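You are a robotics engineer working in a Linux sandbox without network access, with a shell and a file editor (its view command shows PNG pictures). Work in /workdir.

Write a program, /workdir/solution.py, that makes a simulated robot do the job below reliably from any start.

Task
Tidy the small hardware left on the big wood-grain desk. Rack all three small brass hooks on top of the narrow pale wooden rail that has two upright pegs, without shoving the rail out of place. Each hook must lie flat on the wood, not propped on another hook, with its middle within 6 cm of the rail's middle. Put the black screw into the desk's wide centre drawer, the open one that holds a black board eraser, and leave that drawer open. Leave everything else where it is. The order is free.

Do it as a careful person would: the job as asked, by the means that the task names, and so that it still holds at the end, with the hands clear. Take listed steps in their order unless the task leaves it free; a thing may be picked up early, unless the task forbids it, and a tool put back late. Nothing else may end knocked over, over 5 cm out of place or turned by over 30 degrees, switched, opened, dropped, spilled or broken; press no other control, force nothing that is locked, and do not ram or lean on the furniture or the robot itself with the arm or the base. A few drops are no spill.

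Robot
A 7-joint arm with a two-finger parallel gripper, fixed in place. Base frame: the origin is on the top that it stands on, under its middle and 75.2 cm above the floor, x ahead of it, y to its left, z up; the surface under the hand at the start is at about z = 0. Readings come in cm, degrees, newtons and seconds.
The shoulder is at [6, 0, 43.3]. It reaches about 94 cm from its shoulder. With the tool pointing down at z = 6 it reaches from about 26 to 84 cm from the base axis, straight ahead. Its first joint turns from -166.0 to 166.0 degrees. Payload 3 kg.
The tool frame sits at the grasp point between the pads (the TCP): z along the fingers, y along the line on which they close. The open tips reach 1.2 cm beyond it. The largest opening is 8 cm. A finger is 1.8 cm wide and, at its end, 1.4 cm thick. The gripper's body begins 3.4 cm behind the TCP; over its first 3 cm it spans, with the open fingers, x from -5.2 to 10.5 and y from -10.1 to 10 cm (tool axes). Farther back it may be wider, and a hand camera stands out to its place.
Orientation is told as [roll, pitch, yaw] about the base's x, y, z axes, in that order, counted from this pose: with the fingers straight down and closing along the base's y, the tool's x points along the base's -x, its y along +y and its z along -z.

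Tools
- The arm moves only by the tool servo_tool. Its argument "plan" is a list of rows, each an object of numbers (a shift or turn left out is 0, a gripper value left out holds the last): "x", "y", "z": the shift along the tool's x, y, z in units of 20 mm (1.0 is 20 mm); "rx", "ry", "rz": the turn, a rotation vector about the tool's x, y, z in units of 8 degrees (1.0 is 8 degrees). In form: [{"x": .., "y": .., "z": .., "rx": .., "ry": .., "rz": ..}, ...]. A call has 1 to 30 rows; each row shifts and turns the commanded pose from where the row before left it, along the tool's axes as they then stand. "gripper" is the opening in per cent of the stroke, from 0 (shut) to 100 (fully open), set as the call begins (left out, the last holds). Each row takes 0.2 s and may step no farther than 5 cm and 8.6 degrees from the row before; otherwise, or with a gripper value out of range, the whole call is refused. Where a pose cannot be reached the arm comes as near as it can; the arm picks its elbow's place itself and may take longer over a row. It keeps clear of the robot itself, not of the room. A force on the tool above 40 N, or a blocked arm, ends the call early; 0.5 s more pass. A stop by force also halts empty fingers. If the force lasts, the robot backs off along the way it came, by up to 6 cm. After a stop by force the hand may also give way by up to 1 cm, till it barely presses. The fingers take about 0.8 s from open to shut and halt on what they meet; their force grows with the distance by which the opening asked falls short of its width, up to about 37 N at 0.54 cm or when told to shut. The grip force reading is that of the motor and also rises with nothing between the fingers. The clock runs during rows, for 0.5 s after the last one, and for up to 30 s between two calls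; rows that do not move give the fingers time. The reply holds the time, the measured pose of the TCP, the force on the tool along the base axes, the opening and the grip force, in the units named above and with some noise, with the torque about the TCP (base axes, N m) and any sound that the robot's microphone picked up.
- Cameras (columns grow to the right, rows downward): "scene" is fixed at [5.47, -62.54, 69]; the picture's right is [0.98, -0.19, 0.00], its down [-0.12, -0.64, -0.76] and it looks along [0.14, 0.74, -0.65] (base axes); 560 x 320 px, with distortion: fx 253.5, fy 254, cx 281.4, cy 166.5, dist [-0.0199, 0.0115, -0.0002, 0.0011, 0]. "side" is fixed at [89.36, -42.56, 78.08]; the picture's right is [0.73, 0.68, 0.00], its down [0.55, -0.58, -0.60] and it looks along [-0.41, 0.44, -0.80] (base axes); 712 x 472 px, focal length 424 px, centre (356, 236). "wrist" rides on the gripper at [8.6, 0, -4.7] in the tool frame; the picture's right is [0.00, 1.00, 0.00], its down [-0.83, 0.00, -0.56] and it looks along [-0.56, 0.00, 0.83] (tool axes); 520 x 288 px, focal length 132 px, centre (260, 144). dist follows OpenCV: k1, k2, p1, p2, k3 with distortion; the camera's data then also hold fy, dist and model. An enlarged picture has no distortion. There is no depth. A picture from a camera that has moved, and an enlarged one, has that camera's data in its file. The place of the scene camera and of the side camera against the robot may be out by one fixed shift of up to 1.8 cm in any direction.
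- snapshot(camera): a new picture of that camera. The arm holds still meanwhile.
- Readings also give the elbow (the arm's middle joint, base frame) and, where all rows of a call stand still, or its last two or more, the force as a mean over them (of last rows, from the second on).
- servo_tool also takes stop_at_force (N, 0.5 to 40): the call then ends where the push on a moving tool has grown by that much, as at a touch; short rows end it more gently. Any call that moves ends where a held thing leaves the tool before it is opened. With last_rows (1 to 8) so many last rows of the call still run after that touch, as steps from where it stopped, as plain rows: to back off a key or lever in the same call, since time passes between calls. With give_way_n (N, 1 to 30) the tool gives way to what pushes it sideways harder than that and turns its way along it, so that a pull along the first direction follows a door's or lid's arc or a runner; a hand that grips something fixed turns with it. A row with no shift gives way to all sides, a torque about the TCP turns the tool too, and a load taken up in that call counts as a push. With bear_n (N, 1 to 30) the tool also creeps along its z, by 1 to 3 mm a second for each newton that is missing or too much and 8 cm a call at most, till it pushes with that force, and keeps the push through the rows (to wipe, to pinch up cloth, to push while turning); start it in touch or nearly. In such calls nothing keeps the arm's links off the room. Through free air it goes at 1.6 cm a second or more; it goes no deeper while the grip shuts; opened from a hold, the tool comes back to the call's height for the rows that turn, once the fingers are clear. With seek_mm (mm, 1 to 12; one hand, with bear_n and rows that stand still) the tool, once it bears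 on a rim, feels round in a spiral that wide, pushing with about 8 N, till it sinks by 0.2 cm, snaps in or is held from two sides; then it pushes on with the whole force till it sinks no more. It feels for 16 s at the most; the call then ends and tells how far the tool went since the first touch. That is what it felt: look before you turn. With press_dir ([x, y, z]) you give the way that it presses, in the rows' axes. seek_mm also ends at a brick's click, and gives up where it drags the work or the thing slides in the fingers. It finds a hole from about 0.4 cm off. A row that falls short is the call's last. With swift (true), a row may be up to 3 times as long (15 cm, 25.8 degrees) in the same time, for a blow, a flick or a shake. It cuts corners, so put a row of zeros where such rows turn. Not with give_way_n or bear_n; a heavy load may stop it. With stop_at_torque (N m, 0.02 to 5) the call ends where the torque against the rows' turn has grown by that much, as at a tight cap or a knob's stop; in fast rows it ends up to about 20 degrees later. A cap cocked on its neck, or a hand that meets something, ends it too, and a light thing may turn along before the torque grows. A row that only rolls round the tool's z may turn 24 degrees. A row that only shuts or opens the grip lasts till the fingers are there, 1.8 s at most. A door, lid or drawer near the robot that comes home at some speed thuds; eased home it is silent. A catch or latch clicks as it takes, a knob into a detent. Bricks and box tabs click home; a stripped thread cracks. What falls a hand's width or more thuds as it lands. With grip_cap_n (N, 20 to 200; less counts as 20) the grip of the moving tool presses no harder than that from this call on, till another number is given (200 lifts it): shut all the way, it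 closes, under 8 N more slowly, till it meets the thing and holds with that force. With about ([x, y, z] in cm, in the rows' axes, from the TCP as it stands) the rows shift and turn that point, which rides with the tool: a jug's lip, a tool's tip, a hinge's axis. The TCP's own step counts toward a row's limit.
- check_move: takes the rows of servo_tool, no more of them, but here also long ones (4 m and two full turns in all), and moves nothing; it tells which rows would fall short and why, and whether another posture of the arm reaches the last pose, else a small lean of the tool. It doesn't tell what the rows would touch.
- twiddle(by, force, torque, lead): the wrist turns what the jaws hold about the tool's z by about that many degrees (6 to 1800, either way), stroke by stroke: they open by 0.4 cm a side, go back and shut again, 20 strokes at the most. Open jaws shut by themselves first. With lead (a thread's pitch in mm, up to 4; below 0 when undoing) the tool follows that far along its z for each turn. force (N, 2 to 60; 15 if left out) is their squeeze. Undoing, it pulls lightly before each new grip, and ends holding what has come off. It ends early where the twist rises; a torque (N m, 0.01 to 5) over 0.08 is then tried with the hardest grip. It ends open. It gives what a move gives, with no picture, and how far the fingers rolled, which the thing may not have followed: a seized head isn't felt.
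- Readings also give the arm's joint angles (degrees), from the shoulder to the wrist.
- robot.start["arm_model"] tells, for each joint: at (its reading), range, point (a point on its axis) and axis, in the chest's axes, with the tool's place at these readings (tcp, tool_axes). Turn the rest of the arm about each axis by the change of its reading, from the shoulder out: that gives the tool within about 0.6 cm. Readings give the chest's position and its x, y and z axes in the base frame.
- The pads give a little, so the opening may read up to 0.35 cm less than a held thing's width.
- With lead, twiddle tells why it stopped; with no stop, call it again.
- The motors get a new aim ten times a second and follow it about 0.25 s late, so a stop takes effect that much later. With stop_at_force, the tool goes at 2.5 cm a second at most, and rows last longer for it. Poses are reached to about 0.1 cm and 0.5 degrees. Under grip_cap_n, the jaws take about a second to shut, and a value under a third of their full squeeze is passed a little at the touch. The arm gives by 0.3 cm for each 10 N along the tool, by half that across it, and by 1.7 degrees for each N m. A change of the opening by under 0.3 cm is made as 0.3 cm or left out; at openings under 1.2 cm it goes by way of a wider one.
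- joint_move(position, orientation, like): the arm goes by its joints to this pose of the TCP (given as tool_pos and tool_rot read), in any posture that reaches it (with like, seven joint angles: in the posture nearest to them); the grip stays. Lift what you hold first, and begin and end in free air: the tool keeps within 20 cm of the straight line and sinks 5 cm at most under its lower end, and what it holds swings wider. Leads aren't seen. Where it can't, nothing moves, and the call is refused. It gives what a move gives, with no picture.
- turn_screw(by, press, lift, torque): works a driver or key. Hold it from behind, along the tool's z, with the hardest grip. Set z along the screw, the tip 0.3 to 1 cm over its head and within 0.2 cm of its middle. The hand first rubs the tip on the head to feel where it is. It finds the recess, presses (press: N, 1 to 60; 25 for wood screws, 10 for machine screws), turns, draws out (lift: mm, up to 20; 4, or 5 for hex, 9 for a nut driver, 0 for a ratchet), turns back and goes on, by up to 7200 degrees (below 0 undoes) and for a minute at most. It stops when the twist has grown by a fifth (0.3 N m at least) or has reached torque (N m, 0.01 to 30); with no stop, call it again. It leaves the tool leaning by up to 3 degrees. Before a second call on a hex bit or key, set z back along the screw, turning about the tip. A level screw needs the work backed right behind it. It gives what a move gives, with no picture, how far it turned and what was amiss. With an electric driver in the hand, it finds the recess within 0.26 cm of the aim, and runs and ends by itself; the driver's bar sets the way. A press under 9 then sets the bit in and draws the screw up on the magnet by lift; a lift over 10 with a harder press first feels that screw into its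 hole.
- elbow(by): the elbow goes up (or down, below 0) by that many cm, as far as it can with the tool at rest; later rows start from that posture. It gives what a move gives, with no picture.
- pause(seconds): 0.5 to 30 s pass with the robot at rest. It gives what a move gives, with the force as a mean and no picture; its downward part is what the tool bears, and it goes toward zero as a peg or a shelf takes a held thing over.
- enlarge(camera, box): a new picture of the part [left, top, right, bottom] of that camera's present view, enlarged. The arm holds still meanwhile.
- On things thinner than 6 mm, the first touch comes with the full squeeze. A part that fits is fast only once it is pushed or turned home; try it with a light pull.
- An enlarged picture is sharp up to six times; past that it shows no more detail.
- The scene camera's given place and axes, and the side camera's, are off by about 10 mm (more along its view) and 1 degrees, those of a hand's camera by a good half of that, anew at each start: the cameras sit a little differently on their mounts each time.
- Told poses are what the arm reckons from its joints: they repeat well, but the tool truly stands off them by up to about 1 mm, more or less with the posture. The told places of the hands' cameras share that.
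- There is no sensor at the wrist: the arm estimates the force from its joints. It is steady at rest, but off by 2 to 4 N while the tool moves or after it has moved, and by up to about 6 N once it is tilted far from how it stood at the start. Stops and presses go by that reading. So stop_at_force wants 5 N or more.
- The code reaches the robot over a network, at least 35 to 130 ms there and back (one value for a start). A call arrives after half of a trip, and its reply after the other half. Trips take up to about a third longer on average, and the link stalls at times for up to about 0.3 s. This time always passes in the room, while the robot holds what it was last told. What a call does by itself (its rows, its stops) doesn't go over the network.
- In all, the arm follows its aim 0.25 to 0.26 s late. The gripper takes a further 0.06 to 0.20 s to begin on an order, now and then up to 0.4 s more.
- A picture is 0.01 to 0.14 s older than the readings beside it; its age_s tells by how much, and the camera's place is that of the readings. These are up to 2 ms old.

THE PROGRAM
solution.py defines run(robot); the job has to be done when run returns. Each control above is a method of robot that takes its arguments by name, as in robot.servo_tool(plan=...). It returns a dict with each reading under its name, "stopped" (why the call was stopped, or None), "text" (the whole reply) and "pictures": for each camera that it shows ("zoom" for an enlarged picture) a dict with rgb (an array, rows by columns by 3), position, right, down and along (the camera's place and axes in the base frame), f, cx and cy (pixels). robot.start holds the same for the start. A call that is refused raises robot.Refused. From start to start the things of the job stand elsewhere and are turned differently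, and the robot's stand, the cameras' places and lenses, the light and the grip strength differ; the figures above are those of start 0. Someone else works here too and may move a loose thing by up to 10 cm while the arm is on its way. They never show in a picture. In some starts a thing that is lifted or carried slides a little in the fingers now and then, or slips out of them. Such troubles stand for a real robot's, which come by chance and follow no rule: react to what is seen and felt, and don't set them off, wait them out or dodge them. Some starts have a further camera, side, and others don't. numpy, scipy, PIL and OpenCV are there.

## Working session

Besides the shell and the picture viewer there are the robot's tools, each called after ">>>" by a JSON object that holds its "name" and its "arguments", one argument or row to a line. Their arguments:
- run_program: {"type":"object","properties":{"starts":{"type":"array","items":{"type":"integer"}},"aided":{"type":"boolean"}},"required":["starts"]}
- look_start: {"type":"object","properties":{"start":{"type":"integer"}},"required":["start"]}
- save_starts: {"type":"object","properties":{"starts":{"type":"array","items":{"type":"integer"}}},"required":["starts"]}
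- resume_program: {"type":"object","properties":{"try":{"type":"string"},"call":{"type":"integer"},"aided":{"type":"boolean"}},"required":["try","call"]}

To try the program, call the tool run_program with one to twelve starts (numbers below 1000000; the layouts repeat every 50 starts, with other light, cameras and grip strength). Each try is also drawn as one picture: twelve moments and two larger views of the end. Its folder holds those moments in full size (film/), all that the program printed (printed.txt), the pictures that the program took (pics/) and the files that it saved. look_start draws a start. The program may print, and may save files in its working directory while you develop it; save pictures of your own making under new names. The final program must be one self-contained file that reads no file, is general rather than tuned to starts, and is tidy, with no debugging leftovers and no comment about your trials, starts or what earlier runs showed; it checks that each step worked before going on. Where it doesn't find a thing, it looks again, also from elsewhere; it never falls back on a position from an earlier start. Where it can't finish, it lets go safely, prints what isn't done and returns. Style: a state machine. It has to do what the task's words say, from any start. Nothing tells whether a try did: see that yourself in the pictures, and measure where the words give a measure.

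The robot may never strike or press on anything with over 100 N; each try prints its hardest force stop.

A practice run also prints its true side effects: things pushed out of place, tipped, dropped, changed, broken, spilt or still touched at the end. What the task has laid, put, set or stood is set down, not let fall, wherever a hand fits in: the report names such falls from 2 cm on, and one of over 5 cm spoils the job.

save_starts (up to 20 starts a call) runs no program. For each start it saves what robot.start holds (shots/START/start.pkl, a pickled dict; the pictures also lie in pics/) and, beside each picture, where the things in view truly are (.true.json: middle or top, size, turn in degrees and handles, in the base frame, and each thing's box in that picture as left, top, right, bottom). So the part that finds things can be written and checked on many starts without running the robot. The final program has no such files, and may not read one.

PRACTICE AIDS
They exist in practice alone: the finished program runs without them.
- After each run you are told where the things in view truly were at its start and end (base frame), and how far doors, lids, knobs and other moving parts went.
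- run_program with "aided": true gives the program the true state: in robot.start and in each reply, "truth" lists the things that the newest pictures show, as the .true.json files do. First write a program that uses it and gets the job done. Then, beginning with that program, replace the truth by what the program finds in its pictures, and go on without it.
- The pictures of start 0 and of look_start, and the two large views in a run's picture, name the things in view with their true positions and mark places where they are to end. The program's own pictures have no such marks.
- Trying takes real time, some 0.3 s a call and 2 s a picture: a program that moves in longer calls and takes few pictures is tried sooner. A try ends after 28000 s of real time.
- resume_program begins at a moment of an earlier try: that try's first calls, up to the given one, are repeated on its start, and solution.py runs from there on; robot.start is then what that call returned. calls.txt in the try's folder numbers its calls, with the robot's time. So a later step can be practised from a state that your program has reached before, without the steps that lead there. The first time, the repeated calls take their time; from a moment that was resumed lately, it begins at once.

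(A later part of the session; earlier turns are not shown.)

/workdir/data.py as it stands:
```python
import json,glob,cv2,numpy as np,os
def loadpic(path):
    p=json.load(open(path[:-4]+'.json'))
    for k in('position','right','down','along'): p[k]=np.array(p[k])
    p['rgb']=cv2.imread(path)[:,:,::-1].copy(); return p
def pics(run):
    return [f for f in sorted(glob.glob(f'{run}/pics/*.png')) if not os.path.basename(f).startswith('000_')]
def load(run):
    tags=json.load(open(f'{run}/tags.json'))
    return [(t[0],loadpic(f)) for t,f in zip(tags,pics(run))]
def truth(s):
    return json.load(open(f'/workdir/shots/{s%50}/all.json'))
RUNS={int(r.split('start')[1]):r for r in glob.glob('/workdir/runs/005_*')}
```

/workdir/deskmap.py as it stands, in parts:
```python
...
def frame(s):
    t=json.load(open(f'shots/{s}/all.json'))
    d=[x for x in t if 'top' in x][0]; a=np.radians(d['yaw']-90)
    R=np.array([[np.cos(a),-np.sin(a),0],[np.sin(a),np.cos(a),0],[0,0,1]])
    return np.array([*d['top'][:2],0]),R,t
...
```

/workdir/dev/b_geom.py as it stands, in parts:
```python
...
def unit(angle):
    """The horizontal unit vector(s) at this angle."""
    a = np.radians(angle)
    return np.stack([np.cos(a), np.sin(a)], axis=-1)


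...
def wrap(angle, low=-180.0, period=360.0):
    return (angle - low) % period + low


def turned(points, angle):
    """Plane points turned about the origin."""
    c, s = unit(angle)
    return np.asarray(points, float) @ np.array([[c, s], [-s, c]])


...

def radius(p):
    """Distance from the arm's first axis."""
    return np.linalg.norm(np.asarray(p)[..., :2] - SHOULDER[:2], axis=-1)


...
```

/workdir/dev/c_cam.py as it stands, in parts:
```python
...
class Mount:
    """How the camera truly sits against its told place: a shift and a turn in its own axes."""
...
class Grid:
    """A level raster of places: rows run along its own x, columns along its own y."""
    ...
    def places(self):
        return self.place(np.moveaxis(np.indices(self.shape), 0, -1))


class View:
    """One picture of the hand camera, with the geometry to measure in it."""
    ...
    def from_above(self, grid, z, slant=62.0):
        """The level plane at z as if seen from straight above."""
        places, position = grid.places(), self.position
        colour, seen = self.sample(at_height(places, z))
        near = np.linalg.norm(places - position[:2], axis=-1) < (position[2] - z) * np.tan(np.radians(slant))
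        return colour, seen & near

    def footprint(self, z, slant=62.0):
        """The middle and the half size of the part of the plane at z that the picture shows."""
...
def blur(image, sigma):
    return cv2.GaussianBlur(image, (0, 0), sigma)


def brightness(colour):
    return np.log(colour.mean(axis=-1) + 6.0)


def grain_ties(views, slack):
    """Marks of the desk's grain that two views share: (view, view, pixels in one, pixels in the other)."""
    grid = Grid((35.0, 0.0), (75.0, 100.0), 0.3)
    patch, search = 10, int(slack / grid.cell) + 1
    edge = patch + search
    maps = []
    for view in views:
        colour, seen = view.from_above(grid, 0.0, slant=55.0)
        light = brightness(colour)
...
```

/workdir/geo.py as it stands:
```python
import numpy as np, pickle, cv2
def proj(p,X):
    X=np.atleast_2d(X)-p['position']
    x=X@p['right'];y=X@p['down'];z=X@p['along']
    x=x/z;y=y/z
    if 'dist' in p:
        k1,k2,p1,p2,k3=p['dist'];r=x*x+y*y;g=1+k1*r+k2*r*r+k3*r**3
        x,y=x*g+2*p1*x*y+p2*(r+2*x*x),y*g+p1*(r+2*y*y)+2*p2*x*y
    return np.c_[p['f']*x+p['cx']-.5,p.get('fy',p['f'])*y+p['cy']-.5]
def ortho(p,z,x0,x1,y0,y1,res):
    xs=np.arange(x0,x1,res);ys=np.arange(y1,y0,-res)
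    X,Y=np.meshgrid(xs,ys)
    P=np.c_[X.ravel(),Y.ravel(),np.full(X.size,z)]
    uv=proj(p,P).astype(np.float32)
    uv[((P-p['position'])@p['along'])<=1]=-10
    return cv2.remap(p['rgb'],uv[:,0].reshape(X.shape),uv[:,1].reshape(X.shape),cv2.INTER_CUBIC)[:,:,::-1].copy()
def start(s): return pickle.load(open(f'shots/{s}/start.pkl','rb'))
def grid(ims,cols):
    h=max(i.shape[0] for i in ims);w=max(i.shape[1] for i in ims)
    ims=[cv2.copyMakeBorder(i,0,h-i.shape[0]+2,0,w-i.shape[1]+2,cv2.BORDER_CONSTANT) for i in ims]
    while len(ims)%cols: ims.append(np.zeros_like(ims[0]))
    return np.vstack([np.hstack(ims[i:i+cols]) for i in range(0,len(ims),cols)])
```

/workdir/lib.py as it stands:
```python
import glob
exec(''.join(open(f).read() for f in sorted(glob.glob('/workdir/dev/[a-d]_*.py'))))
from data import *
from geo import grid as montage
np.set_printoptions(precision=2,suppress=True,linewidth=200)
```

View /workdir/view/m.png

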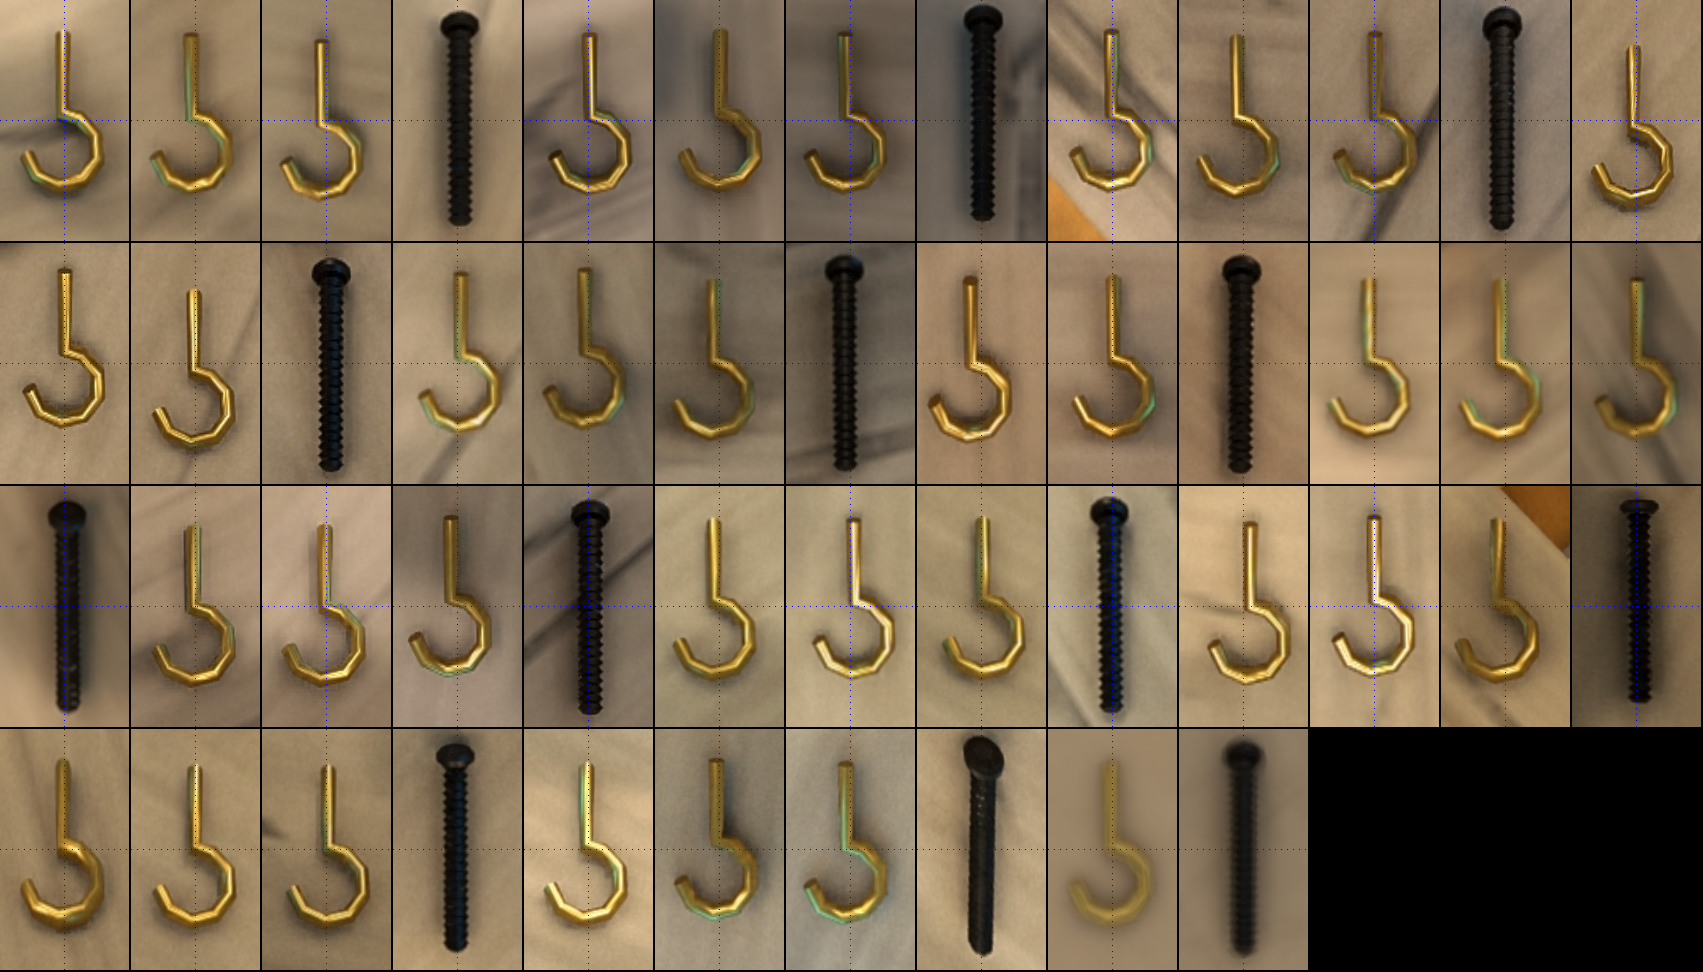

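```bash
cd /workdir; cat > dev/d_vis.py <<'E'


# ---------------------------------------------------------------------------- the small parts

def disc(diameter, cell):
    size = int(diameter / cell) | 1
    return cv2.getStructuringElement(cv2.MORPH_ELLIPSE, (size, size))


def brass_evidence(colour, cell):
    """From 0 to 1: how much each place looks like a thin line yellower than its ground."""
    ridge = cv2.morphologyEx(yellowness(blur(colour, 0.06 / cell)), cv2.MORPH_TOPHAT, disc(1.0, cell))
    return np.clip((ridge - 0.03) / 0.17, 0, 1)


def black_evidence(colour, cell):
    """From 0 to 1: how much each place looks like a thin black line."""
    colour = blur(colour, 0.06 / cell)
    ridge = cv2.morphologyEx(brightness(colour), cv2.MORPH_BLACKHAT, disc(1.5, cell))
    return np.clip((ridge - 0.35) / 0.55, 0, 1) * (yellowness(colour) > -0.45)


class Shape:
    """A part that lies flat, as a wire of some thickness along a line in its own frame."""

    def __init__(self, name, line, thickness, evidence, hands):
        self.name, self.thickness, self.evidence, self.hands = name, thickness, evidence, hands
        line = np.array(line, float)
        run = np.concatenate([[0], np.cumsum(np.linalg.norm(np.diff(line, axis=0), axis=1))])
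        steps = np.linspace(0, run[-1], 36)
        self.wire = np.column_stack([np.interp(steps, run, line[:, k]) for k in (0, 1)])
        around = Grid((0, 0), 3.6, 0.12).places().reshape(-1, 2)
        gap = distances(around, self.wire).min(axis=1) - thickness / 2
        self.flanks = around[(gap > 0.25) & (gap < 0.5)]

    def template(self, cell, yaw, hand):
        grid = Grid((0, 0), 3.6, cell)
        weights = np.zeros(grid.shape, np.float32)
        for points, sign in ((self.wire, 1.0), (self.flanks, -1.0)):
            index = np.round(grid.index(turned(points * (1, hand), yaw))).astype(int)
            np.add.at(weights, tuple(index.T), sign / len(points))
        return weights


HOOK = Shape("hook", [(-1.95, 0), (0.02, 0), (0.12, 0.46), (0.57, 0.83), (1.2, 0.83), (1.66, 0.49),
                      (1.78, -0.08), (1.56, -0.64), (1.0, -0.88)], 0.35, brass_evidence, (1, -1))
SCREW = Shape("screw", [(-2.3, 0), (2.3, 0)], 0.6, black_evidence, (1,))


@dataclass
class Part:
    shape: Shape
    xy: np.ndarray
    yaw: float
    hand: int       # -1 for a part lying on its other side
    level: float    # the height of what it lies on
    score: float = 1.0

    def place(self, points):
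        return self.xy + turned(np.asarray(points, float) * (1, self.hand), self.yaw)

    @property
    def wire(self):
        return self.place(self.shape.wire)


def find_parts(view, shape, grid, level, least):
    """All parts of this shape on one level within the grid that score at least so much, best first."""
    colour, seen = view.from_above(grid, level + shape.thickness / 2)
    evidence = (shape.evidence(colour, grid.cell) * seen).astype(np.float32)
    smooth = blur(evidence, 0.12 / grid.cell)
    trials = list(itertools.product(np.arange(0, 360 if len(shape.hands) > 1 else 180, 7.5), shape.hands))
    best, which = np.full(grid.shape, -1, np.float32), np.zeros(grid.shape, int)
    for k, (yaw, hand) in enumerate(trials):
        score = cv2.filter2D(smooth, -1, shape.template(grid.cell, yaw, hand), borderType=cv2.BORDER_CONSTANT)
        which[score > best] = k
        best = np.maximum(best, score)

    def match(image, xy, yaw, hand):
        wire, flanks = (ndimage.map_coordinates(image, grid.index(xy + turned(points * (1, hand), yaw)).T, order=1)
                        for points in (shape.wire, shape.flanks))
        return wire.mean() - flanks.mean()

    parts = []
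    peaks = np.argwhere((best == ndimage.maximum_filter(best, int(1.5 / grid.cell))) & (best > 0.6 * least))
    for index in sorted(peaks, key=lambda p: -best[tuple(p)])[:12]:
        yaw, hand = trials[which[tuple(index)]]
        start = np.array([*grid.place(index), yaw + grid.angle])
        fit = optimize.minimize(lambda q: -match(smooth, q[:2], q[2], hand), start, method="Nelder-Mead",
                                options=dict(initial_simplex=start + np.vstack([np.zeros(3), np.diag([0.1, 0.1, 3])]),
                                             xatol=0.02, fatol=1e-3))
        part = Part(shape, fit.x[:2], fit.x[2], hand, level, match(evidence, fit.x[:2], fit.x[2], hand))
        if part.score >= least:
            parts.append(part)
    return distinct(parts)


def distinct(parts):
    """The parts, best first, less those that mostly lie on the wire of a better one."""
    kept = []
    for part in sorted(parts, key=lambda p: -p.score):
        if not kept or (distances(part.wire, np.vstack([p.wire for p in kept])).min(axis=1) < 0.4).mean() < 0.35:
            kept.append(part)
    return kept
E
python - <<'E'
import re
p='/workdir/dev/c_cam.py'; s=open(p).read()
s=s.replace('''def grain_ties(''','''def yellowness(colour):
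    return np.log((colour[..., 0] + colour[..., 1] + 16.0) / (2 * colour[..., 2] + 16.0))


def redness(colour):
    return np.log((colour[..., 0] + 8.0) / (colour[..., 1] + 8.0))


def grain_ties(''',1)
open(p,'w').write(s)
p='/workdir/dev/b_geom.py'; s=open(p).read()
s=s.replace('''def radius(p):''','''def distances(first, second):
    """From each of the first points (rows) to each of the second (columns)."""
    return np.linalg.norm(first[:, None] - second[None], axis=-1)


def radius(p):''',1)
open(p,'w').write(s)
E
cat > t8.py <<'E'
from lib import *
import pickle,time
M=pickle.load(open('mounts.pkl','rb'))
for s in sorted(RUNS):
    d=load(RUNS[s]); m=Mount(); m.error=M[s]
    tr=truth(s); dd=[t for t in tr if 'top' in t][0];o=np.array(dd['top'][:2]);out=wrap(dd['yaw']-90)
    for shape,name in((HOOK,'cup hook'),(SCREW,'cabinet screw')):
        T=np.array([t['centre'][:2] for t in tr if t['name']==name]); res=[[] for _ in T]; false=[]; near=[]; nf=[]
        t0=time.time()
        for k,p in d:
            v=View(p,m,8.0)
            if k=='tile': g=Grid(*v.footprint(0),0.14)
            elif k==name: g=Grid(v.tool_position,9,0.07)
            else: continue
            for q in find_parts(v,shape,g,0,0.15):
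                e=np.linalg.norm(T-q.xy,axis=1); l=turned(q.xy-o,-out)
                if e.min()<1:
                    if k=='tile': res[e.argmin()].append('%.2f%s'%(q.score,'m'*(q.hand<0)))
                    else: near.append('%.2f/%.2f'%(q.score,e.min()))
                elif -80<l[0]<-5 and abs(l[1])<83: (false if k=='tile' else nf).append((round(q.score,2),tuple(l.round().astype(int).tolist())))
        print(s,shape.name,res,'F',[(float(a),b) for a,b in sorted(false)[::-1][:3]],'N',near,'NF',[float(a) for a,b in nf][:2],'%.0fs'%(time.time()-t0))
E
python t8.py
```

```text
0 hook [['0.87'], ['0.80', '0.83'], ['0.89', '0.93', '0.87']] F [(0.6200000047683716, (-5, 36)), (0.5799999833106995, (-21, 82)), (0.550000011920929, (-30, 82))] N ['1.00/0.17', '1.00/0.16', '1.00/0.14', '1.00/0.13', '1.00/0.14'] NF [0.25, 0.20000000298023224] 10s
0 screw [['1.00', '1.00']] F [(0.9100000262260437, (-22, 83)), (0.7300000190734863, (-32, 83)), (0.6499999761581421, (-27, -10))] N ['1.00/0.09'] NF [] 3s
1 hook [['0.89', '0.52m'], ['0.87', '0.95'], ['0.96', '0.91']] F [(0.6000000238418579, (-80, -53)), (0.33000001311302185, (-25, -20))] N ['1.00/0.12', '1.00/0.17', '1.00/0.17'] NF [0.5, 0.27000001072883606] 8s
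1 screw [['1.00', '1.00']] F [(0.9700000286102295, (-5, -60)), (0.9399999976158142, (-5, -64)), (0.6499999761581421, (-15, -22))] N ['1.00/0.23'] NF [] 2s
2 hook [['0.85', '0.69'], ['0.83', '0.87'], ['0.75', '0.88']] F [(0.3799999952316284, (-12, 11)), (0.17000000178813934, (-12, 13))] N ['0.99/0.21', '1.00/0.17', '1.00/0.17'] NF [0.20000000298023224, 0.23999999463558197] 8s
2 screw [['1.00']] F [(0.550000011920929, (-27, -11)), (0.5099999904632568, (-63, -42)), (0.4699999988079071, (-13, 11))] N ['1.00/0.13'] NF [] 2s
3 hook [['0.82'], ['0.87'], ['0.76', '0.50']] F [(0.5400000214576721, (-80, 30)), (0.38999998569488525, (-78, 83))] N ['1.00/0.21', '0.92/0.33', '1.00/0.34', '0.94/0.30', '0.99/0.20'] NF [0.2199999988079071, 0.20999999344348907] 8s
3 screw [['1.00', '1.00', '0.70']] F [(0.5699999928474426, (-47, 83)), (0.5099999904632568, (-30, 83)), (0.44999998807907104, (-27, -40))] N ['1.00/0.13'] NF [] 2s
5 hook [['0.68', '0.78'], ['0.96'], ['0.75']] F [(0.47999998927116394, (-80, 13)), (0.41999998688697815, (-35, -10)), (0.3700000047683716, (-16, 6))] N ['0.96/0.26', '1.00/0.36', '1.00/0.19'] NF [0.25999999046325684, 0.23000000417232513] 9s
5 screw [['1.00', '1.00']] F [(0.5400000214576721, (-17, -23)), (0.5199999809265137, (-16, -23)), (0.4000000059604645, (-66, -65))] N ['1.00/0.16'] NF [0.2199999988079071] 3s
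7 hook [['0.64'], ['0.88', '0.87']] F [(0.9399999976158142, (-41, -1)), (0.9300000071525574, (-41, -1)), (0.7599999904632568, (-41, -1))] N ['0.99/0.27', '1.00/0.10'] NF [0.23000000417232513, 0.2199999988079071] 6s
7 screw [['1.00']] F [(0.6100000143051147, (-37, -22)), (0.4099999964237213, (-38, -23)), (0.36000001430511475, (-67, 23))] N ['1.00/0.11'] NF [0.15000000596046448] 2s
10 hook [['0.87', '0.93'], ['0.87', '0.85'], ['0.86', '0.85']] F [(0.5400000214576721, (-80, -66))] N ['0.96/0.12', '1.00/0.17', '1.00/0.09'] NF [0.23000000417232513, 0.1899999976158142] 9s
10 screw [['1.00']] F [(0.7699999809265137, (-5, -40)), (0.7599999904632568, (-5, -46)), (0.6299999952316284, (-5, -55))] N ['1.00/0.12'] NF [] 2s
12 hook [['0.84', '0.80'], ['0.89', '0.89'], ['0.97', '0.93']] F [(0.5299999713897705, (-79, 0)), (0.5099999904632568, (-22, -83)), (0.44999998807907104, (-36, 4))] N ['1.00/0.08', '1.00/0.08', '1.00/0.30'] NF [0.2199999988079071, 0.1899999976158142] 7s
12 screw [['1.00', '1.00']] F [(0.949999988079071, (-5, -18)), (0.9300000071525574, (-6, -36)), (0.6200000047683716, (-27, -41))] N ['1.00/0.02'] NF [0.2199999988079071] 2s
14 hook [['0.98'], ['0.82', '0.63'], ['0.89', '0.87']] F [(0.550000011920929, (-80, 32)), (0.5400000214576721, (-5, -11)), (0.5099999904632568, (-32, -4))] N ['1.00/0.17', '0.84/0.21', '0.99/0.16'] NF [0.23000000417232513, 0.1599999964237213] 7s
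14 screw [['1.00', '1.00']] F [(0.38999998569488525, (-27, -19)), (0.3799999952316284, (-19, 79)), (0.25, (-43, 12))] N ['1.00/0.06'] NF [] 2s
17 hook [['0.87'], ['0.80', '0.69'], ['0.83']] F [(0.4300000071525574, (-6, 30)), (0.25, (-79, 83))] N ['0.94/0.17', '0.80/0.25', '1.00/0.19'] NF [0.25, 0.18000000715255737] 7s
17 screw [['1.00']] F [(0.5600000023841858, (-15, -23)), (0.3499999940395355, (-67, 22)), (0.20999999344348907, (-76, 81))] N [] NF [0.5299999713897705] 2s
30 hook [['0.70'], ['0.88'], ['0.84']] F [(0.4000000059604645, (-44, 2))] N ['0.97/0.01', '0.99/0.07'] NF [0.3499999940395355, 0.20000000298023224] 7s
30 screw [['1.00', '1.00']] F [(0.23000000417232513, (-67, 23)), (0.23000000417232513, (-68, 10)), (0.20000000298023224, (-30, -12))] N ['1.00/0.12'] NF [0.15000000596046448] 2s
33 hook [['0.65', '0.72', '0.72'], ['0.62', '0.88', '0.95'], ['0.91']] F [(0.38999998569488525, (-23, 30)), (0.3700000047683716, (-24, 30))] N ['0.95/0.02', '1.00/0.28', '0.99/0.22'] NF [0.2199999988079071, 0.18000000715255737] 8s
33 screw [['1.00', '1.00']] F [(0.6399999856948853, (-46, -22)), (0.41999998688697815, (-46, -23)), (0.30000001192092896, (-5, -40))] N [] NF [0.4000000059604645] 3s
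```

```bash
cd /workdir; cat > t9.py <<'E'
from lib import *
import pickle,time
M=pickle.load(open('mounts.pkl','rb'))
ims=[]
for s,shape,name in((17,SCREW,'cabinet screw'),(33,SCREW,'cabinet screw'),(17,HOOK,'cup hook'),(14,HOOK,'cup hook'),(1,HOOK,'cup hook')):
    d=load(RUNS[s]); m=Mount(); m.error=M[s]
    for k,p in d:
        if k!=name: continue
        v=View(p,m,8.0); g=Grid(v.tool_position,10,0.07)
        c,seen=v.from_above(g,0.3)
        e=shape.evidence(c,g.cell)*seen
        im=np.clip(c*(0.5+.5*seen[...,None]),0,255).astype(np.uint8); im[e>.5,2]=255
        ims.append(im)
cv2.imwrite('view/m.png',montage(ims,6)[:,:,::-1])
E
python t9.py
```

```text
(no output)
```

View /workdir/view/m.png

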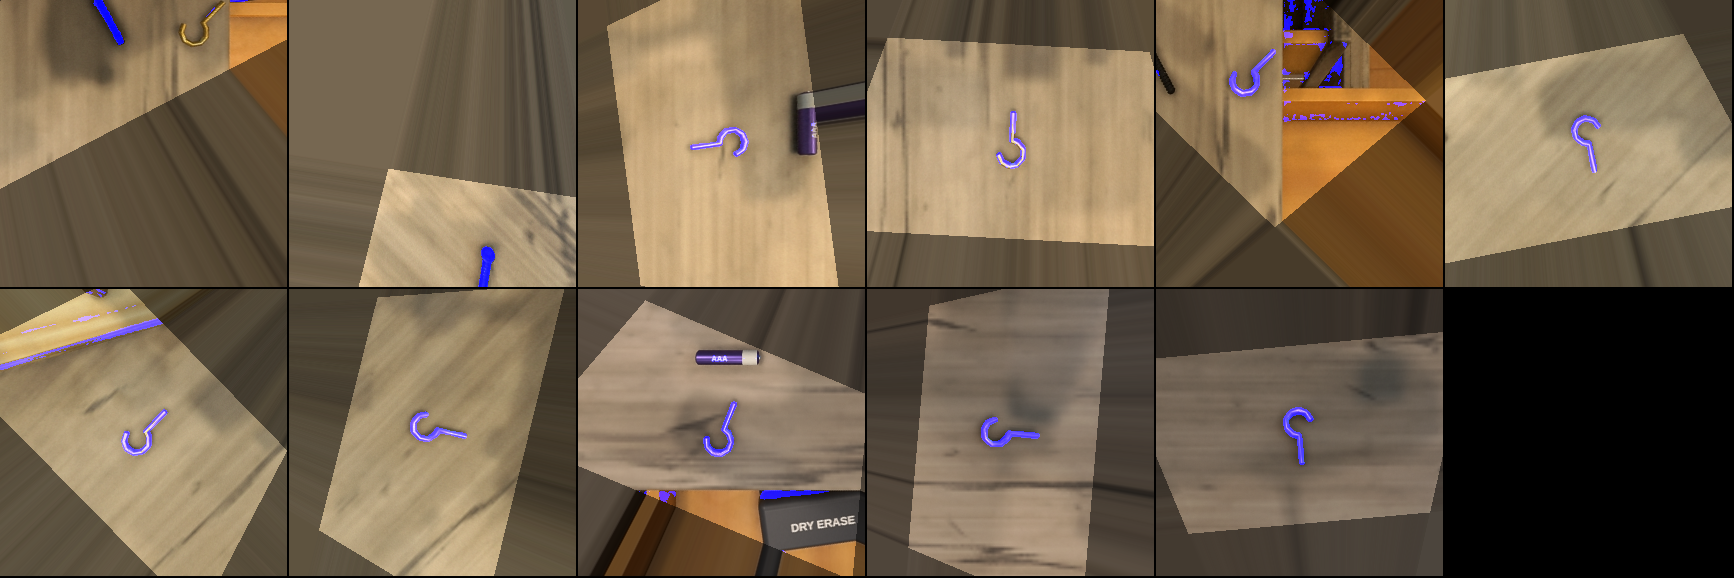

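```bash
cd /workdir; sed -i 's|smooth = blur(evidence, 0.12 / grid.cell)|smooth = blur(evidence, 0.16 / grid.cell)|' dev/d_vis.py; cat > t10.py <<'E'
from lib import *
import pickle,time
M=pickle.load(open('mounts.pkl','rb'))
acc={};offs={}
for s in sorted(RUNS):
    d=load(RUNS[s]); m=Mount(); m.error=M[s]
    for shape,name in((HOOK,'cup hook'),(SCREW,'cabinet screw')):
        T=[t for t in truth(s) if t['name']==name]
        for k,p in d:
            if k!=name: continue
            v=View(p,m,8.0)
            t=min(T,key=lambda t:np.linalg.norm(v.tool_position[:2]-t['centre'][:2]))
            if np.linalg.norm(v.tool_position[:2]-t['centre'][:2])>3: continue
            q=find_parts(v,shape,Grid(t['centre'],4,0.07),0,.6)[0]
            if shape is SCREW and abs(wrap(q.yaw-t['yaw']))>90: q.yaw+=180
            offs.setdefault(name,[]).append([*turned(q.xy-t['centre'][:2],-t['yaw']),wrap(q.yaw-t['yaw'])])
            g=Grid(q.xy,(3,1.6),0.01,q.yaw); acc.setdefault(name,[]).append(v.from_above(g,shape.thickness/2)[0])
ims=[]
for (name,a),shape in zip(acc.items(),(HOOK,SCREW)):
    o=np.array(offs[name]);print(name,o.mean(0),o.std(0))
    im=np.mean(a,0).astype(np.uint8); g=Grid((0,0),(3,1.6),0.01)
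    im[::50,::5]=0; im[::5,10::50]=0
    for r,c in g.index(shape.wire): cv2.circle(im,(int(c),int(r)),2,(255,0,0),-1)
    ims.append(im)
cv2.imwrite('view/m.png',montage(ims,2)[:,:,::-1])
E
python t10.py
```

```text
cup hook [-0.11 -0.02  0.23] [0.13 0.09 0.44]
cabinet screw [-0.07 -0.02  0.08] [0.06 0.08 0.37]
```

View /workdir/view/m.png

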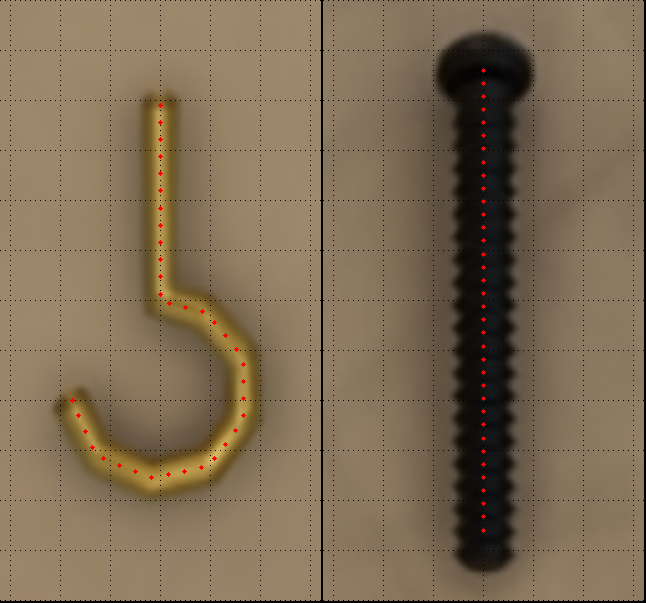

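```bash
cd /workdir; cat > dev/d_vis2.py <<'E'


# ---------------------------------------------------------------------------- the rail, the desk and its drawer

RAIL_HALF = np.array([13.0, 2.5])
RAIL_TOP = 3.0
PEG_SPACING, PEG_RADIUS, PEG_TOP = 8.0, 0.45, 5.5
DESK_DEPTH, DESK_HALF = 75.0, 83.0
DRAWER_HALF, DRAWER_FLOOR, DRAWER_RIM = 28.0, -8.7, -3.5
ERASER_TOP = -5.7


@dataclass
class Frame:
    """A place and direction on the plane."""
    xy: np.ndarray
    yaw: float

    def place(self, local):
        return self.xy + turned(local, self.yaw)

    def local(self, points):
        return turned(np.asarray(points)[..., :2] - self.xy, -self.yaw)


@dataclass
class Block:
    """An upright box that the hand must keep off."""
    frame: Frame
    half: np.ndarray
    top: float
    bottom: float = -99.0

    def distance(self, points):
        side = np.abs(self.frame.local(points)) - self.half
        rise = np.maximum(points[..., 2] - self.top, self.bottom - points[..., 2])
        gaps = np.concatenate([side, rise[..., None]], axis=-1)
        return np.linalg.norm(np.maximum(gaps, 0), axis=-1) + np.minimum(gaps.max(axis=-1), 0)


@dataclass
class Drawer:
    edge: Frame     # the middle of the desk's front edge; x points out along the drawer
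    length: float   # from that edge to the drawer's front
    eraser: Block


def on_desk(edge, points, margin=0.0):
    x, y = np.moveaxis(edge.local(points), -1, 0)
    return (x < -margin) & (x > margin - DESK_DEPTH) & (np.abs(y) < DESK_HALF - margin)


def mosaic(views, grid, z):
    """The median colour that the views see at each place of the grid, and where any sees it."""
    colours, seen = map(np.array, zip(*(view.from_above(grid, z) for view in views)))
    colours[~seen] = 999.0
    colours.sort(axis=0)
    count = seen.sum(axis=0)[None, ..., None]
    middle = [np.take_along_axis(colours, np.maximum(k, 0), 0)[0] for k in ((count - 1) // 2, count // 2)]
    return (middle[0] + middle[1]) / 2 * seen.any(axis=0)[..., None], seen.any(axis=0)


def box_weights(cell, yaw, boxes):
    """A filter that sums the means over boxes, each given as (weight, x range, y range) in a turned frame."""
    reach = max(np.hypot(np.abs(xs).max(), np.abs(ys).max()) for _, xs, ys in boxes)
    x, y = np.moveaxis(Grid((0, 0), reach, cell, -yaw).places(), -1, 0)
    insides = [(w, (x >= xs[0]) & (x <= xs[1]) & (y >= ys[0]) & (y <= ys[1])) for w, xs, ys in boxes]
    return sum(w * inside / inside.sum() for w, inside in insides).astype(np.float32)


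def box_scores(grid, yaws, layers):
    """The best score over the yaws at each place, and that yaw; layers are (image, boxes)."""
    best, best_yaw = np.full(grid.shape, -9.0), np.zeros(grid.shape)
    for yaw in yaws:
        score = sum(cv2.filter2D(image.astype(np.float32), -1, box_weights(grid.cell, yaw - grid.angle, boxes),
                                 borderType=cv2.BORDER_CONSTANT) for image, boxes in layers)
        best_yaw[score > best] = yaw
        best = np.maximum(best, score)
    return best, best_yaw


def woods(colour, seen):
    """Where the colour is that of the desk's top, and where that of a drawer's inside."""
    light, yellow, red = (tint(colour) for tint in (brightness, yellowness, redness))
    plain = seen & (yellow > 0.1) & (yellow < 0.55) & (light > 4.6)
    if not plain.any():
        return plain, plain
    light, yellow, red = (tint - np.median(tint[plain]) for tint in (light, yellow, red))
    return (seen & (np.abs(yellow) < 0.2) & (light > -0.5),
            seen & (yellow > 0.3) & (yellow < 0.85) & (red < 0.33) & (light > -0.3))


def drawer_candidates(views):
    """Places on the desk's edge with a wide patch of drawer wood before them, the likeliest first."""
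    grid = Grid((25.0, 0.0), (110.0, 120.0), 1.0)
    top, inside = woods(*mosaic(views, grid, 0.0))
    best, yaw = box_scores(grid, np.arange(0, 360, 3.0), [
        (top, [(1.0, (-20, -1), (-45, 45)), (-0.5, (1, 6), (-45, 45))]),
        (inside, [(1.0, (1, 13), (-25, 25)), (-0.3, (4, 16), (27, 35)), (-0.3, (4, 16), (-35, -27))])])
    peaks = np.argwhere((best == ndimage.maximum_filter(best, 51)) & (best > 0.9))
    return [Frame(grid.place(p), yaw[tuple(p)]) for p in sorted(peaks, key=lambda p: -best[tuple(p)])[:3]]


def fit_edge(view, rough):
    """The desk's front edge near a rough guess, from the step between the two woods; None if there is none."""
    grid = Grid(rough.xy, (6.0, 24.0), 0.15, rough.yaw)
    colour, seen = view.from_above(grid, 0.0)
    step = np.gradient(blur(yellowness(colour), 2.0), axis=0) * cv2.erode(seen.astype(np.uint8), disc(1.5, grid.cell))
    columns = np.flatnonzero(step.max(axis=0) > 0.03)
    if len(columns) < 0.3 * grid.shape[1]:
        return None
    x, y = ((np.column_stack([step.argmax(axis=0)[columns], columns]) - grid.middle) * grid.cell).T
    fit = optimize.least_squares(lambda q: q[0] + q[1] * y - x, [np.median(x), 0.0], loss="cauchy", f_scale=0.3)
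    return Frame(rough.place([fit.x[0], 0.0]), rough.yaw - np.degrees(np.arctan(fit.x[1])))


def find_eraser(view, edge):
    grid = Grid(edge.place([10.0, 0.0]), (14.0, DRAWER_HALF + 6), 0.2, edge.yaw)
    colour, seen = view.from_above(grid, ERASER_TOP)
    light = brightness(colour)
    dark = (seen & (yellowness(colour) < 0.4) & (light < np.median(light[seen]) - 0.25)).astype(np.uint8)
    dark = cv2.morphologyEx(ndimage.binary_fill_holes(dark).astype(np.uint8), cv2.MORPH_OPEN, disc(2.6, grid.cell))
    for outline in cv2.findContours(dark, cv2.RETR_EXTERNAL, cv2.CHAIN_APPROX_NONE)[0]:
        middle, size, angle = cv2.minAreaRect(grid.place(outline[:, 0, ::-1]).astype(np.float32))
        if 10 < max(size) < 16 and 3 < min(size) < 8.5 and abs(edge.local(middle)[1]) < DRAWER_HALF:
            return Block(Frame(np.array(middle), angle), np.array(size) / 2, ERASER_TOP)
    return None


def find_drawer(view, rough):
    """The drawer with the eraser, measured in a view from above the desk's edge; None if this isn't it."""
    edge = fit_edge(view, rough)
    eraser = edge and find_eraser(view, edge)
    if not eraser:
        return None
    across = Grid(edge.place([11.0, 0.0]), (5.0, DRAWER_HALF + 12), 0.2, edge.yaw)
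    light = np.median(brightness(view.from_above(across, DRAWER_RIM - 1.0)[0]), axis=0)
    rise, span = np.gradient(ndimage.gaussian_filter1d(light, 1.5)), round(2 * (DRAWER_HALF + 1.2) / across.cell)
    first = np.argmax(np.minimum(rise[:-span], -rise[span:]) + 0.2 * (rise[:-span] - rise[span:]))
    edge = Frame(edge.place([0.0, (first + span / 2 - across.middle[1]) * across.cell]), edge.yaw)
    along = Grid(edge.place([20.0, 0.0]), (12.0, DRAWER_HALF - 4), 0.2, edge.yaw)
    yellow = np.median(yellowness(view.from_above(along, DRAWER_RIM)[0]), axis=1)
    panel = ndimage.uniform_filter1d(yellow, round(1.4 / along.cell))
    front = (np.argmin(panel) - along.middle[0]) * along.cell + 20.0 - 0.8
    return Drawer(edge, front, eraser)


def paleness(colour):
    return brightness(colour) + np.minimum(yellowness(colour), 0.6) - 1.5 * redness(colour)


def rough_rail(views, grid, edge):
    """The likeliest place of the rail within the grid, or None."""
    colour, seen = mosaic(views, grid, RAIL_TOP)
    pale = np.where(seen, paleness(blur(colour, 0.3 / grid.cell)), 0.0)
    strip = cv2.morphologyEx(cv2.morphologyEx(pale, cv2.MORPH_CLOSE, disc(2.0, grid.cell)),
                             cv2.MORPH_TOPHAT, disc(9.0, grid.cell))
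    length, width = RAIL_HALF
    best, yaw = box_scores(grid, np.arange(0, 180, 3.0), [(np.clip((strip - 0.08) / 0.16, 0, 1), [
        (1.0, (-length, length), (-width, width)),
        (-0.4, (-length, length), (width + 0.5, width + 3)), (-0.4, (-length, length), (-width - 3, -width - 0.5)),
        (-0.1, (length + 0.5, length + 4), (-width, width)), (-0.1, (-length - 4, -length - 0.5), (-width, width))])])
    best *= on_desk(edge, grid.places())
    index = np.unravel_index(best.argmax(), best.shape)
    print('rail score %.2f' % best[index], end=' ')  # DEV
    return Frame(grid.place(index), yaw[index]) if best[index] > 0.35 else None


def fit_rail(view, rough):
    """The rail's top, fitted to its edges near a rough guess; None if the edges aren't there."""
    grid = Grid(rough.xy, RAIL_HALF + 4.0, 0.08, rough.yaw)
    colour, seen = view.from_above(grid, RAIL_TOP)
    seen = cv2.erode(seen.astype(np.float32), disc(1.0, grid.cell))
    along, across = np.linspace(-12, 12, 49), np.linspace(-2, 2, 9)
    sides = [(np.column_stack([along, np.full(49, s * RAIL_HALF[1])]), np.array([0, s])) for s in (-1, 1)]
    sides += [(np.column_stack([np.full(9, s * RAIL_HALF[0]), across]), np.array([s, 0])) for s in (-1, 1)]

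    def steps(q, image, gap):
        def at(source, local):
            return ndimage.map_coordinates(source, grid.index(Frame(q[:2], q[2]).place(local)).T, order=1)
        return np.array([np.mean(at(seen, line) * np.tanh((at(image, line - gap * out) - at(image, line + gap * out))
                                                          / 0.4)) for line, out in sides])

    best = np.array([*rough.xy, rough.yaw])
    for gap in (0.8, 0.35, 0.15):
        image = blur(paleness(colour) + 0.5 * brightness(colour), gap / grid.cell)
        best = optimize.minimize(lambda q: -steps(q, image, gap) @ [1, 1, 0.5, 0.5], best, method="Nelder-Mead",
                                 options=dict(initial_simplex=best + np.vstack([np.zeros(3), gap * np.diag([1, 1, 4])]),
                                              xatol=0.01, fatol=1e-4)).x
    found = steps(best, image, 0.3)
    print('steps', found, end=' ')  # DEV
    return Frame(best[:2], best[2]) if found[:2].min() > 0.15 and found[2:].max() > 0.15 else None
E
cat > t11.py <<'E'
from lib import *
import pickle,time
M=pickle.load(open('mounts.pkl','rb'))
for s in sorted(RUNS):
    d=load(RUNS[s]); m=Mount()
    tr=truth(s); dd=[t for t in tr if 'top' in t][0];o=np.array(dd['top'][:2]);out=wrap(dd['yaw']-90)
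    T=Frame(o-5*unit(out),out); rl=[t for t in tr if t['name']=='dowel rail'][0]; R=Frame(np.array(rl['centre'][:2]),rl['yaw'])
    V=lambda kind:[View(p,m,8.0) for k,p in d if k==kind]
    t0=time.time(); cs=drawer_candidates(V('over'))
    print(s,'cands',[(T.local(c.xy).round(1).tolist(),round(float(wrap(c.yaw-out)))) for c in cs],'%.1fs'%(time.time()-t0),end=' ')
    m.error=M[s]
    dr=find_drawer(V('drawer')[0],cs[0])
    if dr: print('edge',T.local(dr.edge.xy),'%.1f len %.1f'%(wrap(dr.edge.yaw-out),dr.length),'er',T.local(dr.eraser.frame.xy),dr.eraser.half)
    else: print('NO DRAWER')
    m.error=np.zeros(6); t0=time.time()
    r=rough_rail(V('over'),Grid((35,0),(65,90),0.5),T); print('   rough',R.local(r.xy),'%.1f'%wrap(r.yaw-R.yaw,-90,180),'%.1fs'%(time.time()-t0))
    m.error=M[s]
    for v in V('rail'):
        print('     ',end='');t0=time.time()
        r2=rough_rail([v],Grid(r.xy,28,0.3),T); f=fit_rail(v,r2)
        print(R.local(r2.xy),(R.local(f.xy),'%.1f'%wrap(f.yaw-R.yaw,-90,180)) if f else None,'%.1fs'%(time.time()-t0))
E
python t11.py
```

```text
0 cands [([0.0, 5.0], 0), ([21.0, 106.0], 69), ([-67.0, -61.0], -126)] 0.6s edge [0.35 1.  ] 0.0 len 19.4 er [  7.09 -13.68] [2.22 5.73]
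rail score 0.87    rough [-0.86 -0.62] 2.0 0.4s
     rail score 0.85 steps [0.92 0.93 0.79 0.79] [-0.14 -0.17] (array([-0.05, -0.07]), '-0.2') 0.3s
     rail score 0.87 steps [0.74 0.96 0.19 0.55] [-0.14 -0.17] (array([-0.04, -0.05]), '-0.2') 0.3s
1 cands [([0.0, 3.0], 0)] 0.7s edge [0.25 1.2 ] 0.2 len 19.4 er [  7.02 -13.58] [2.39 5.79]
rail score 0.95    rough [-0.68 -0.38] 1.0 0.4s
     rail score 0.93 steps [0.93 0.9  0.76 0.82] [-0.04 -0.2 ] (array([ 0.05, -0.07]), '-0.3') 0.3s
     rail score 0.93 steps [0.88 0.9  0.61 0.87] [0.31 0.04] (array([ 0.11, -0.07]), '-0.2') 0.3s
2 cands [([-1.0, -1.1], 0), ([-88.7, 1.8], -180)] 0.7s NO DRAWER
rail score 0.92    rough [-0.07  0.5 ] 0.0 0.4s
     rail score 0.91 steps [0.91 0.97 0.87 0.88] [-0.09  0.2 ] (array([-0.02,  0.09]), '-0.4') 0.3s
     rail score 0.88 steps [0.92 0.99 0.9  0.89] [-0.09  0.2 ] (array([-0.05,  0.13]), '-0.4') 0.3s
3 cands [([0.5, 1.9], 0)] 0.7s NO DRAWER
rail score 0.92    rough [-0.61  0.02] 1.0 0.4s
     rail score 0.66 steps [0.92 0.91 0.57 0.72] [-0.02 -0.1 ] (array([-0.2 ,  0.05]), '-0.3') 0.2s
     rail score 0.91 steps [0.93 0.95 0.61 0.55] [-0.31 -0.04] (array([-0.1 ,  0.08]), '-0.4') 0.2s
5 cands [([-1.0, 4.0], 3)] 0.6s edge [ 0.07 -2.94] 0.1 len 19.4 er [  6.88 -13.79] [2.28 5.74]
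rail score 0.88    rough [0.08 0.21] 0.0 0.4s
     rail score 0.91 steps [0.84 0.97 0.92 0.76] [ 0.06 -0.22] (array([-0.15, -0.12]), '0.1') 0.2s
     rail score 0.89 steps [0.86 0.97 0.85 0.83] [ 0.06 -0.22] (array([-0.21, -0.06]), '0.2') 0.2s
7 cands [([-1.0, -5.0], 0), ([-75.0, -16.0], -180), ([-75.0, -17.0], -180)] 0.6s edge [0.05 1.  ] 0.2 len 19.6 er [  6.85 -13.76] [5.66 2.22]
rail score 0.65    rough [-0.45  0.37] -2.0 0.4s
     rail score 0.92 steps [0.95 0.86 0.91 0.74] [-0.2   0.03] (array([-0.04,  0.14]), '-0.1') 0.2s
     rail score 0.55 steps [0.95 0.8  0.93 0.74] [ 0.4  -0.06] (array([0.04, 0.17]), '0.0') 0.2s
10 cands [([0.0, 28.0], -3), ([-32.0, 105.0], 90), ([-31.0, 105.0], 90)] 0.7s NO DRAWER
rail score 0.88    rough [ 0.67 -0.01] 2.0 0.4s
     rail score 0.91 steps [0.82 0.96 0.89 0.8 ] [0. 0.] (array([ 0.03, -0.02]), '-0.0') 0.2s
     rail score 0.93 steps [0.86 0.96 0.82 0.77] [0.27 0.13] (array([0.16, 0.06]), '0.0') 0.3s
12 cands [([-1.0, -5.0], 0), ([-5.0, 65.0], 93)] 0.6s edge [-0.08  1.4 ] 0.2 len 19.6 er [  6.86 -13.88] [2.29 5.69]
rail score 0.94    rough [ 0.18 -0.31] -1.0 0.4s
     rail score 0.83 steps [0.87 0.97 0.84 0.81] [-0.12 -0.29] (array([-0.01, -0.13]), '0.2') 0.2s
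     rail score 0.80 steps [0.85 0.97 0.73 0.85] [-0.1   0.01] (array([-0.05, -0.05]), '0.1') 0.3s
14 cands [([-0.2, 3.3], 3)] 0.7s NO DRAWER
rail score 0.93    rough [-0.01  0.32] 2.0 0.4s
     rail score 0.93 steps [0.89 0.94 0.79 0.89] [-0.1   0.03] (array([-0.04,  0.12]), '-0.0') 0.2s
     rail score 0.93 steps [0.86 0.97 0.75 0.7 ] [-0.38  0.11] (array([-0.07,  0.09]), '-0.0') 0.3s
17 cands [([0.0, -1.0], 0)] 0.6s NO DRAWER
rail score 0.87    rough [-0.22  0.05] 1.0 0.4s
     rail score 0.69 steps [0.81 0.89 0.85 0.72] [0.07 0.12] (array([ 0.04, -0.09]), '0.5') 0.2s
     rail score 0.86 steps [0.86 0.97 0.76 0.58] [ 0.14 -0.17] (array([ 0.1 , -0.12]), '0.5') 0.3s
30 cands [([-1.0, 1.0], 0)] 0.7s edge [0.2 1. ] 0.0 len 19.4 er [  7.   -13.76] [5.64 2.21]
rail score 0.94    rough [-0.22 -0.06] -1.0 0.4s
     rail score 0.90 steps [0.88 0.97 0.79 0.79] [ 0.21 -0.09] (array([ 0.04, -0.05]), '0.0') 0.2s
     rail score 0.90 steps [0.84 0.97 0.82 0.67] [0.01 0.14] (array([0.04, 0.01]), '-0.0') 0.3s
33 cands [([-0.6, -9.0], 0), ([-96.0, -18.2], 3), ([-74.8, 8.7], -180)] 0.6s edge [-0.02  1.42] 0.2 len 19.6 er [  6.85 -13.87] [5.66 2.23]
rail score 0.96    rough [-0.17 -0.15] 0.0 0.4s
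     rail score 0.87 steps [0.89 1.   0.79 0.94] [0.04 0.22] (array([0.08, 0.05]), '0.1') 0.3s
     rail score 0.89 steps [0.91 0.91 0.46 0.91] [0.04 0.22] (array([0.08, 0.  ]), '0.2') 0.3s
```

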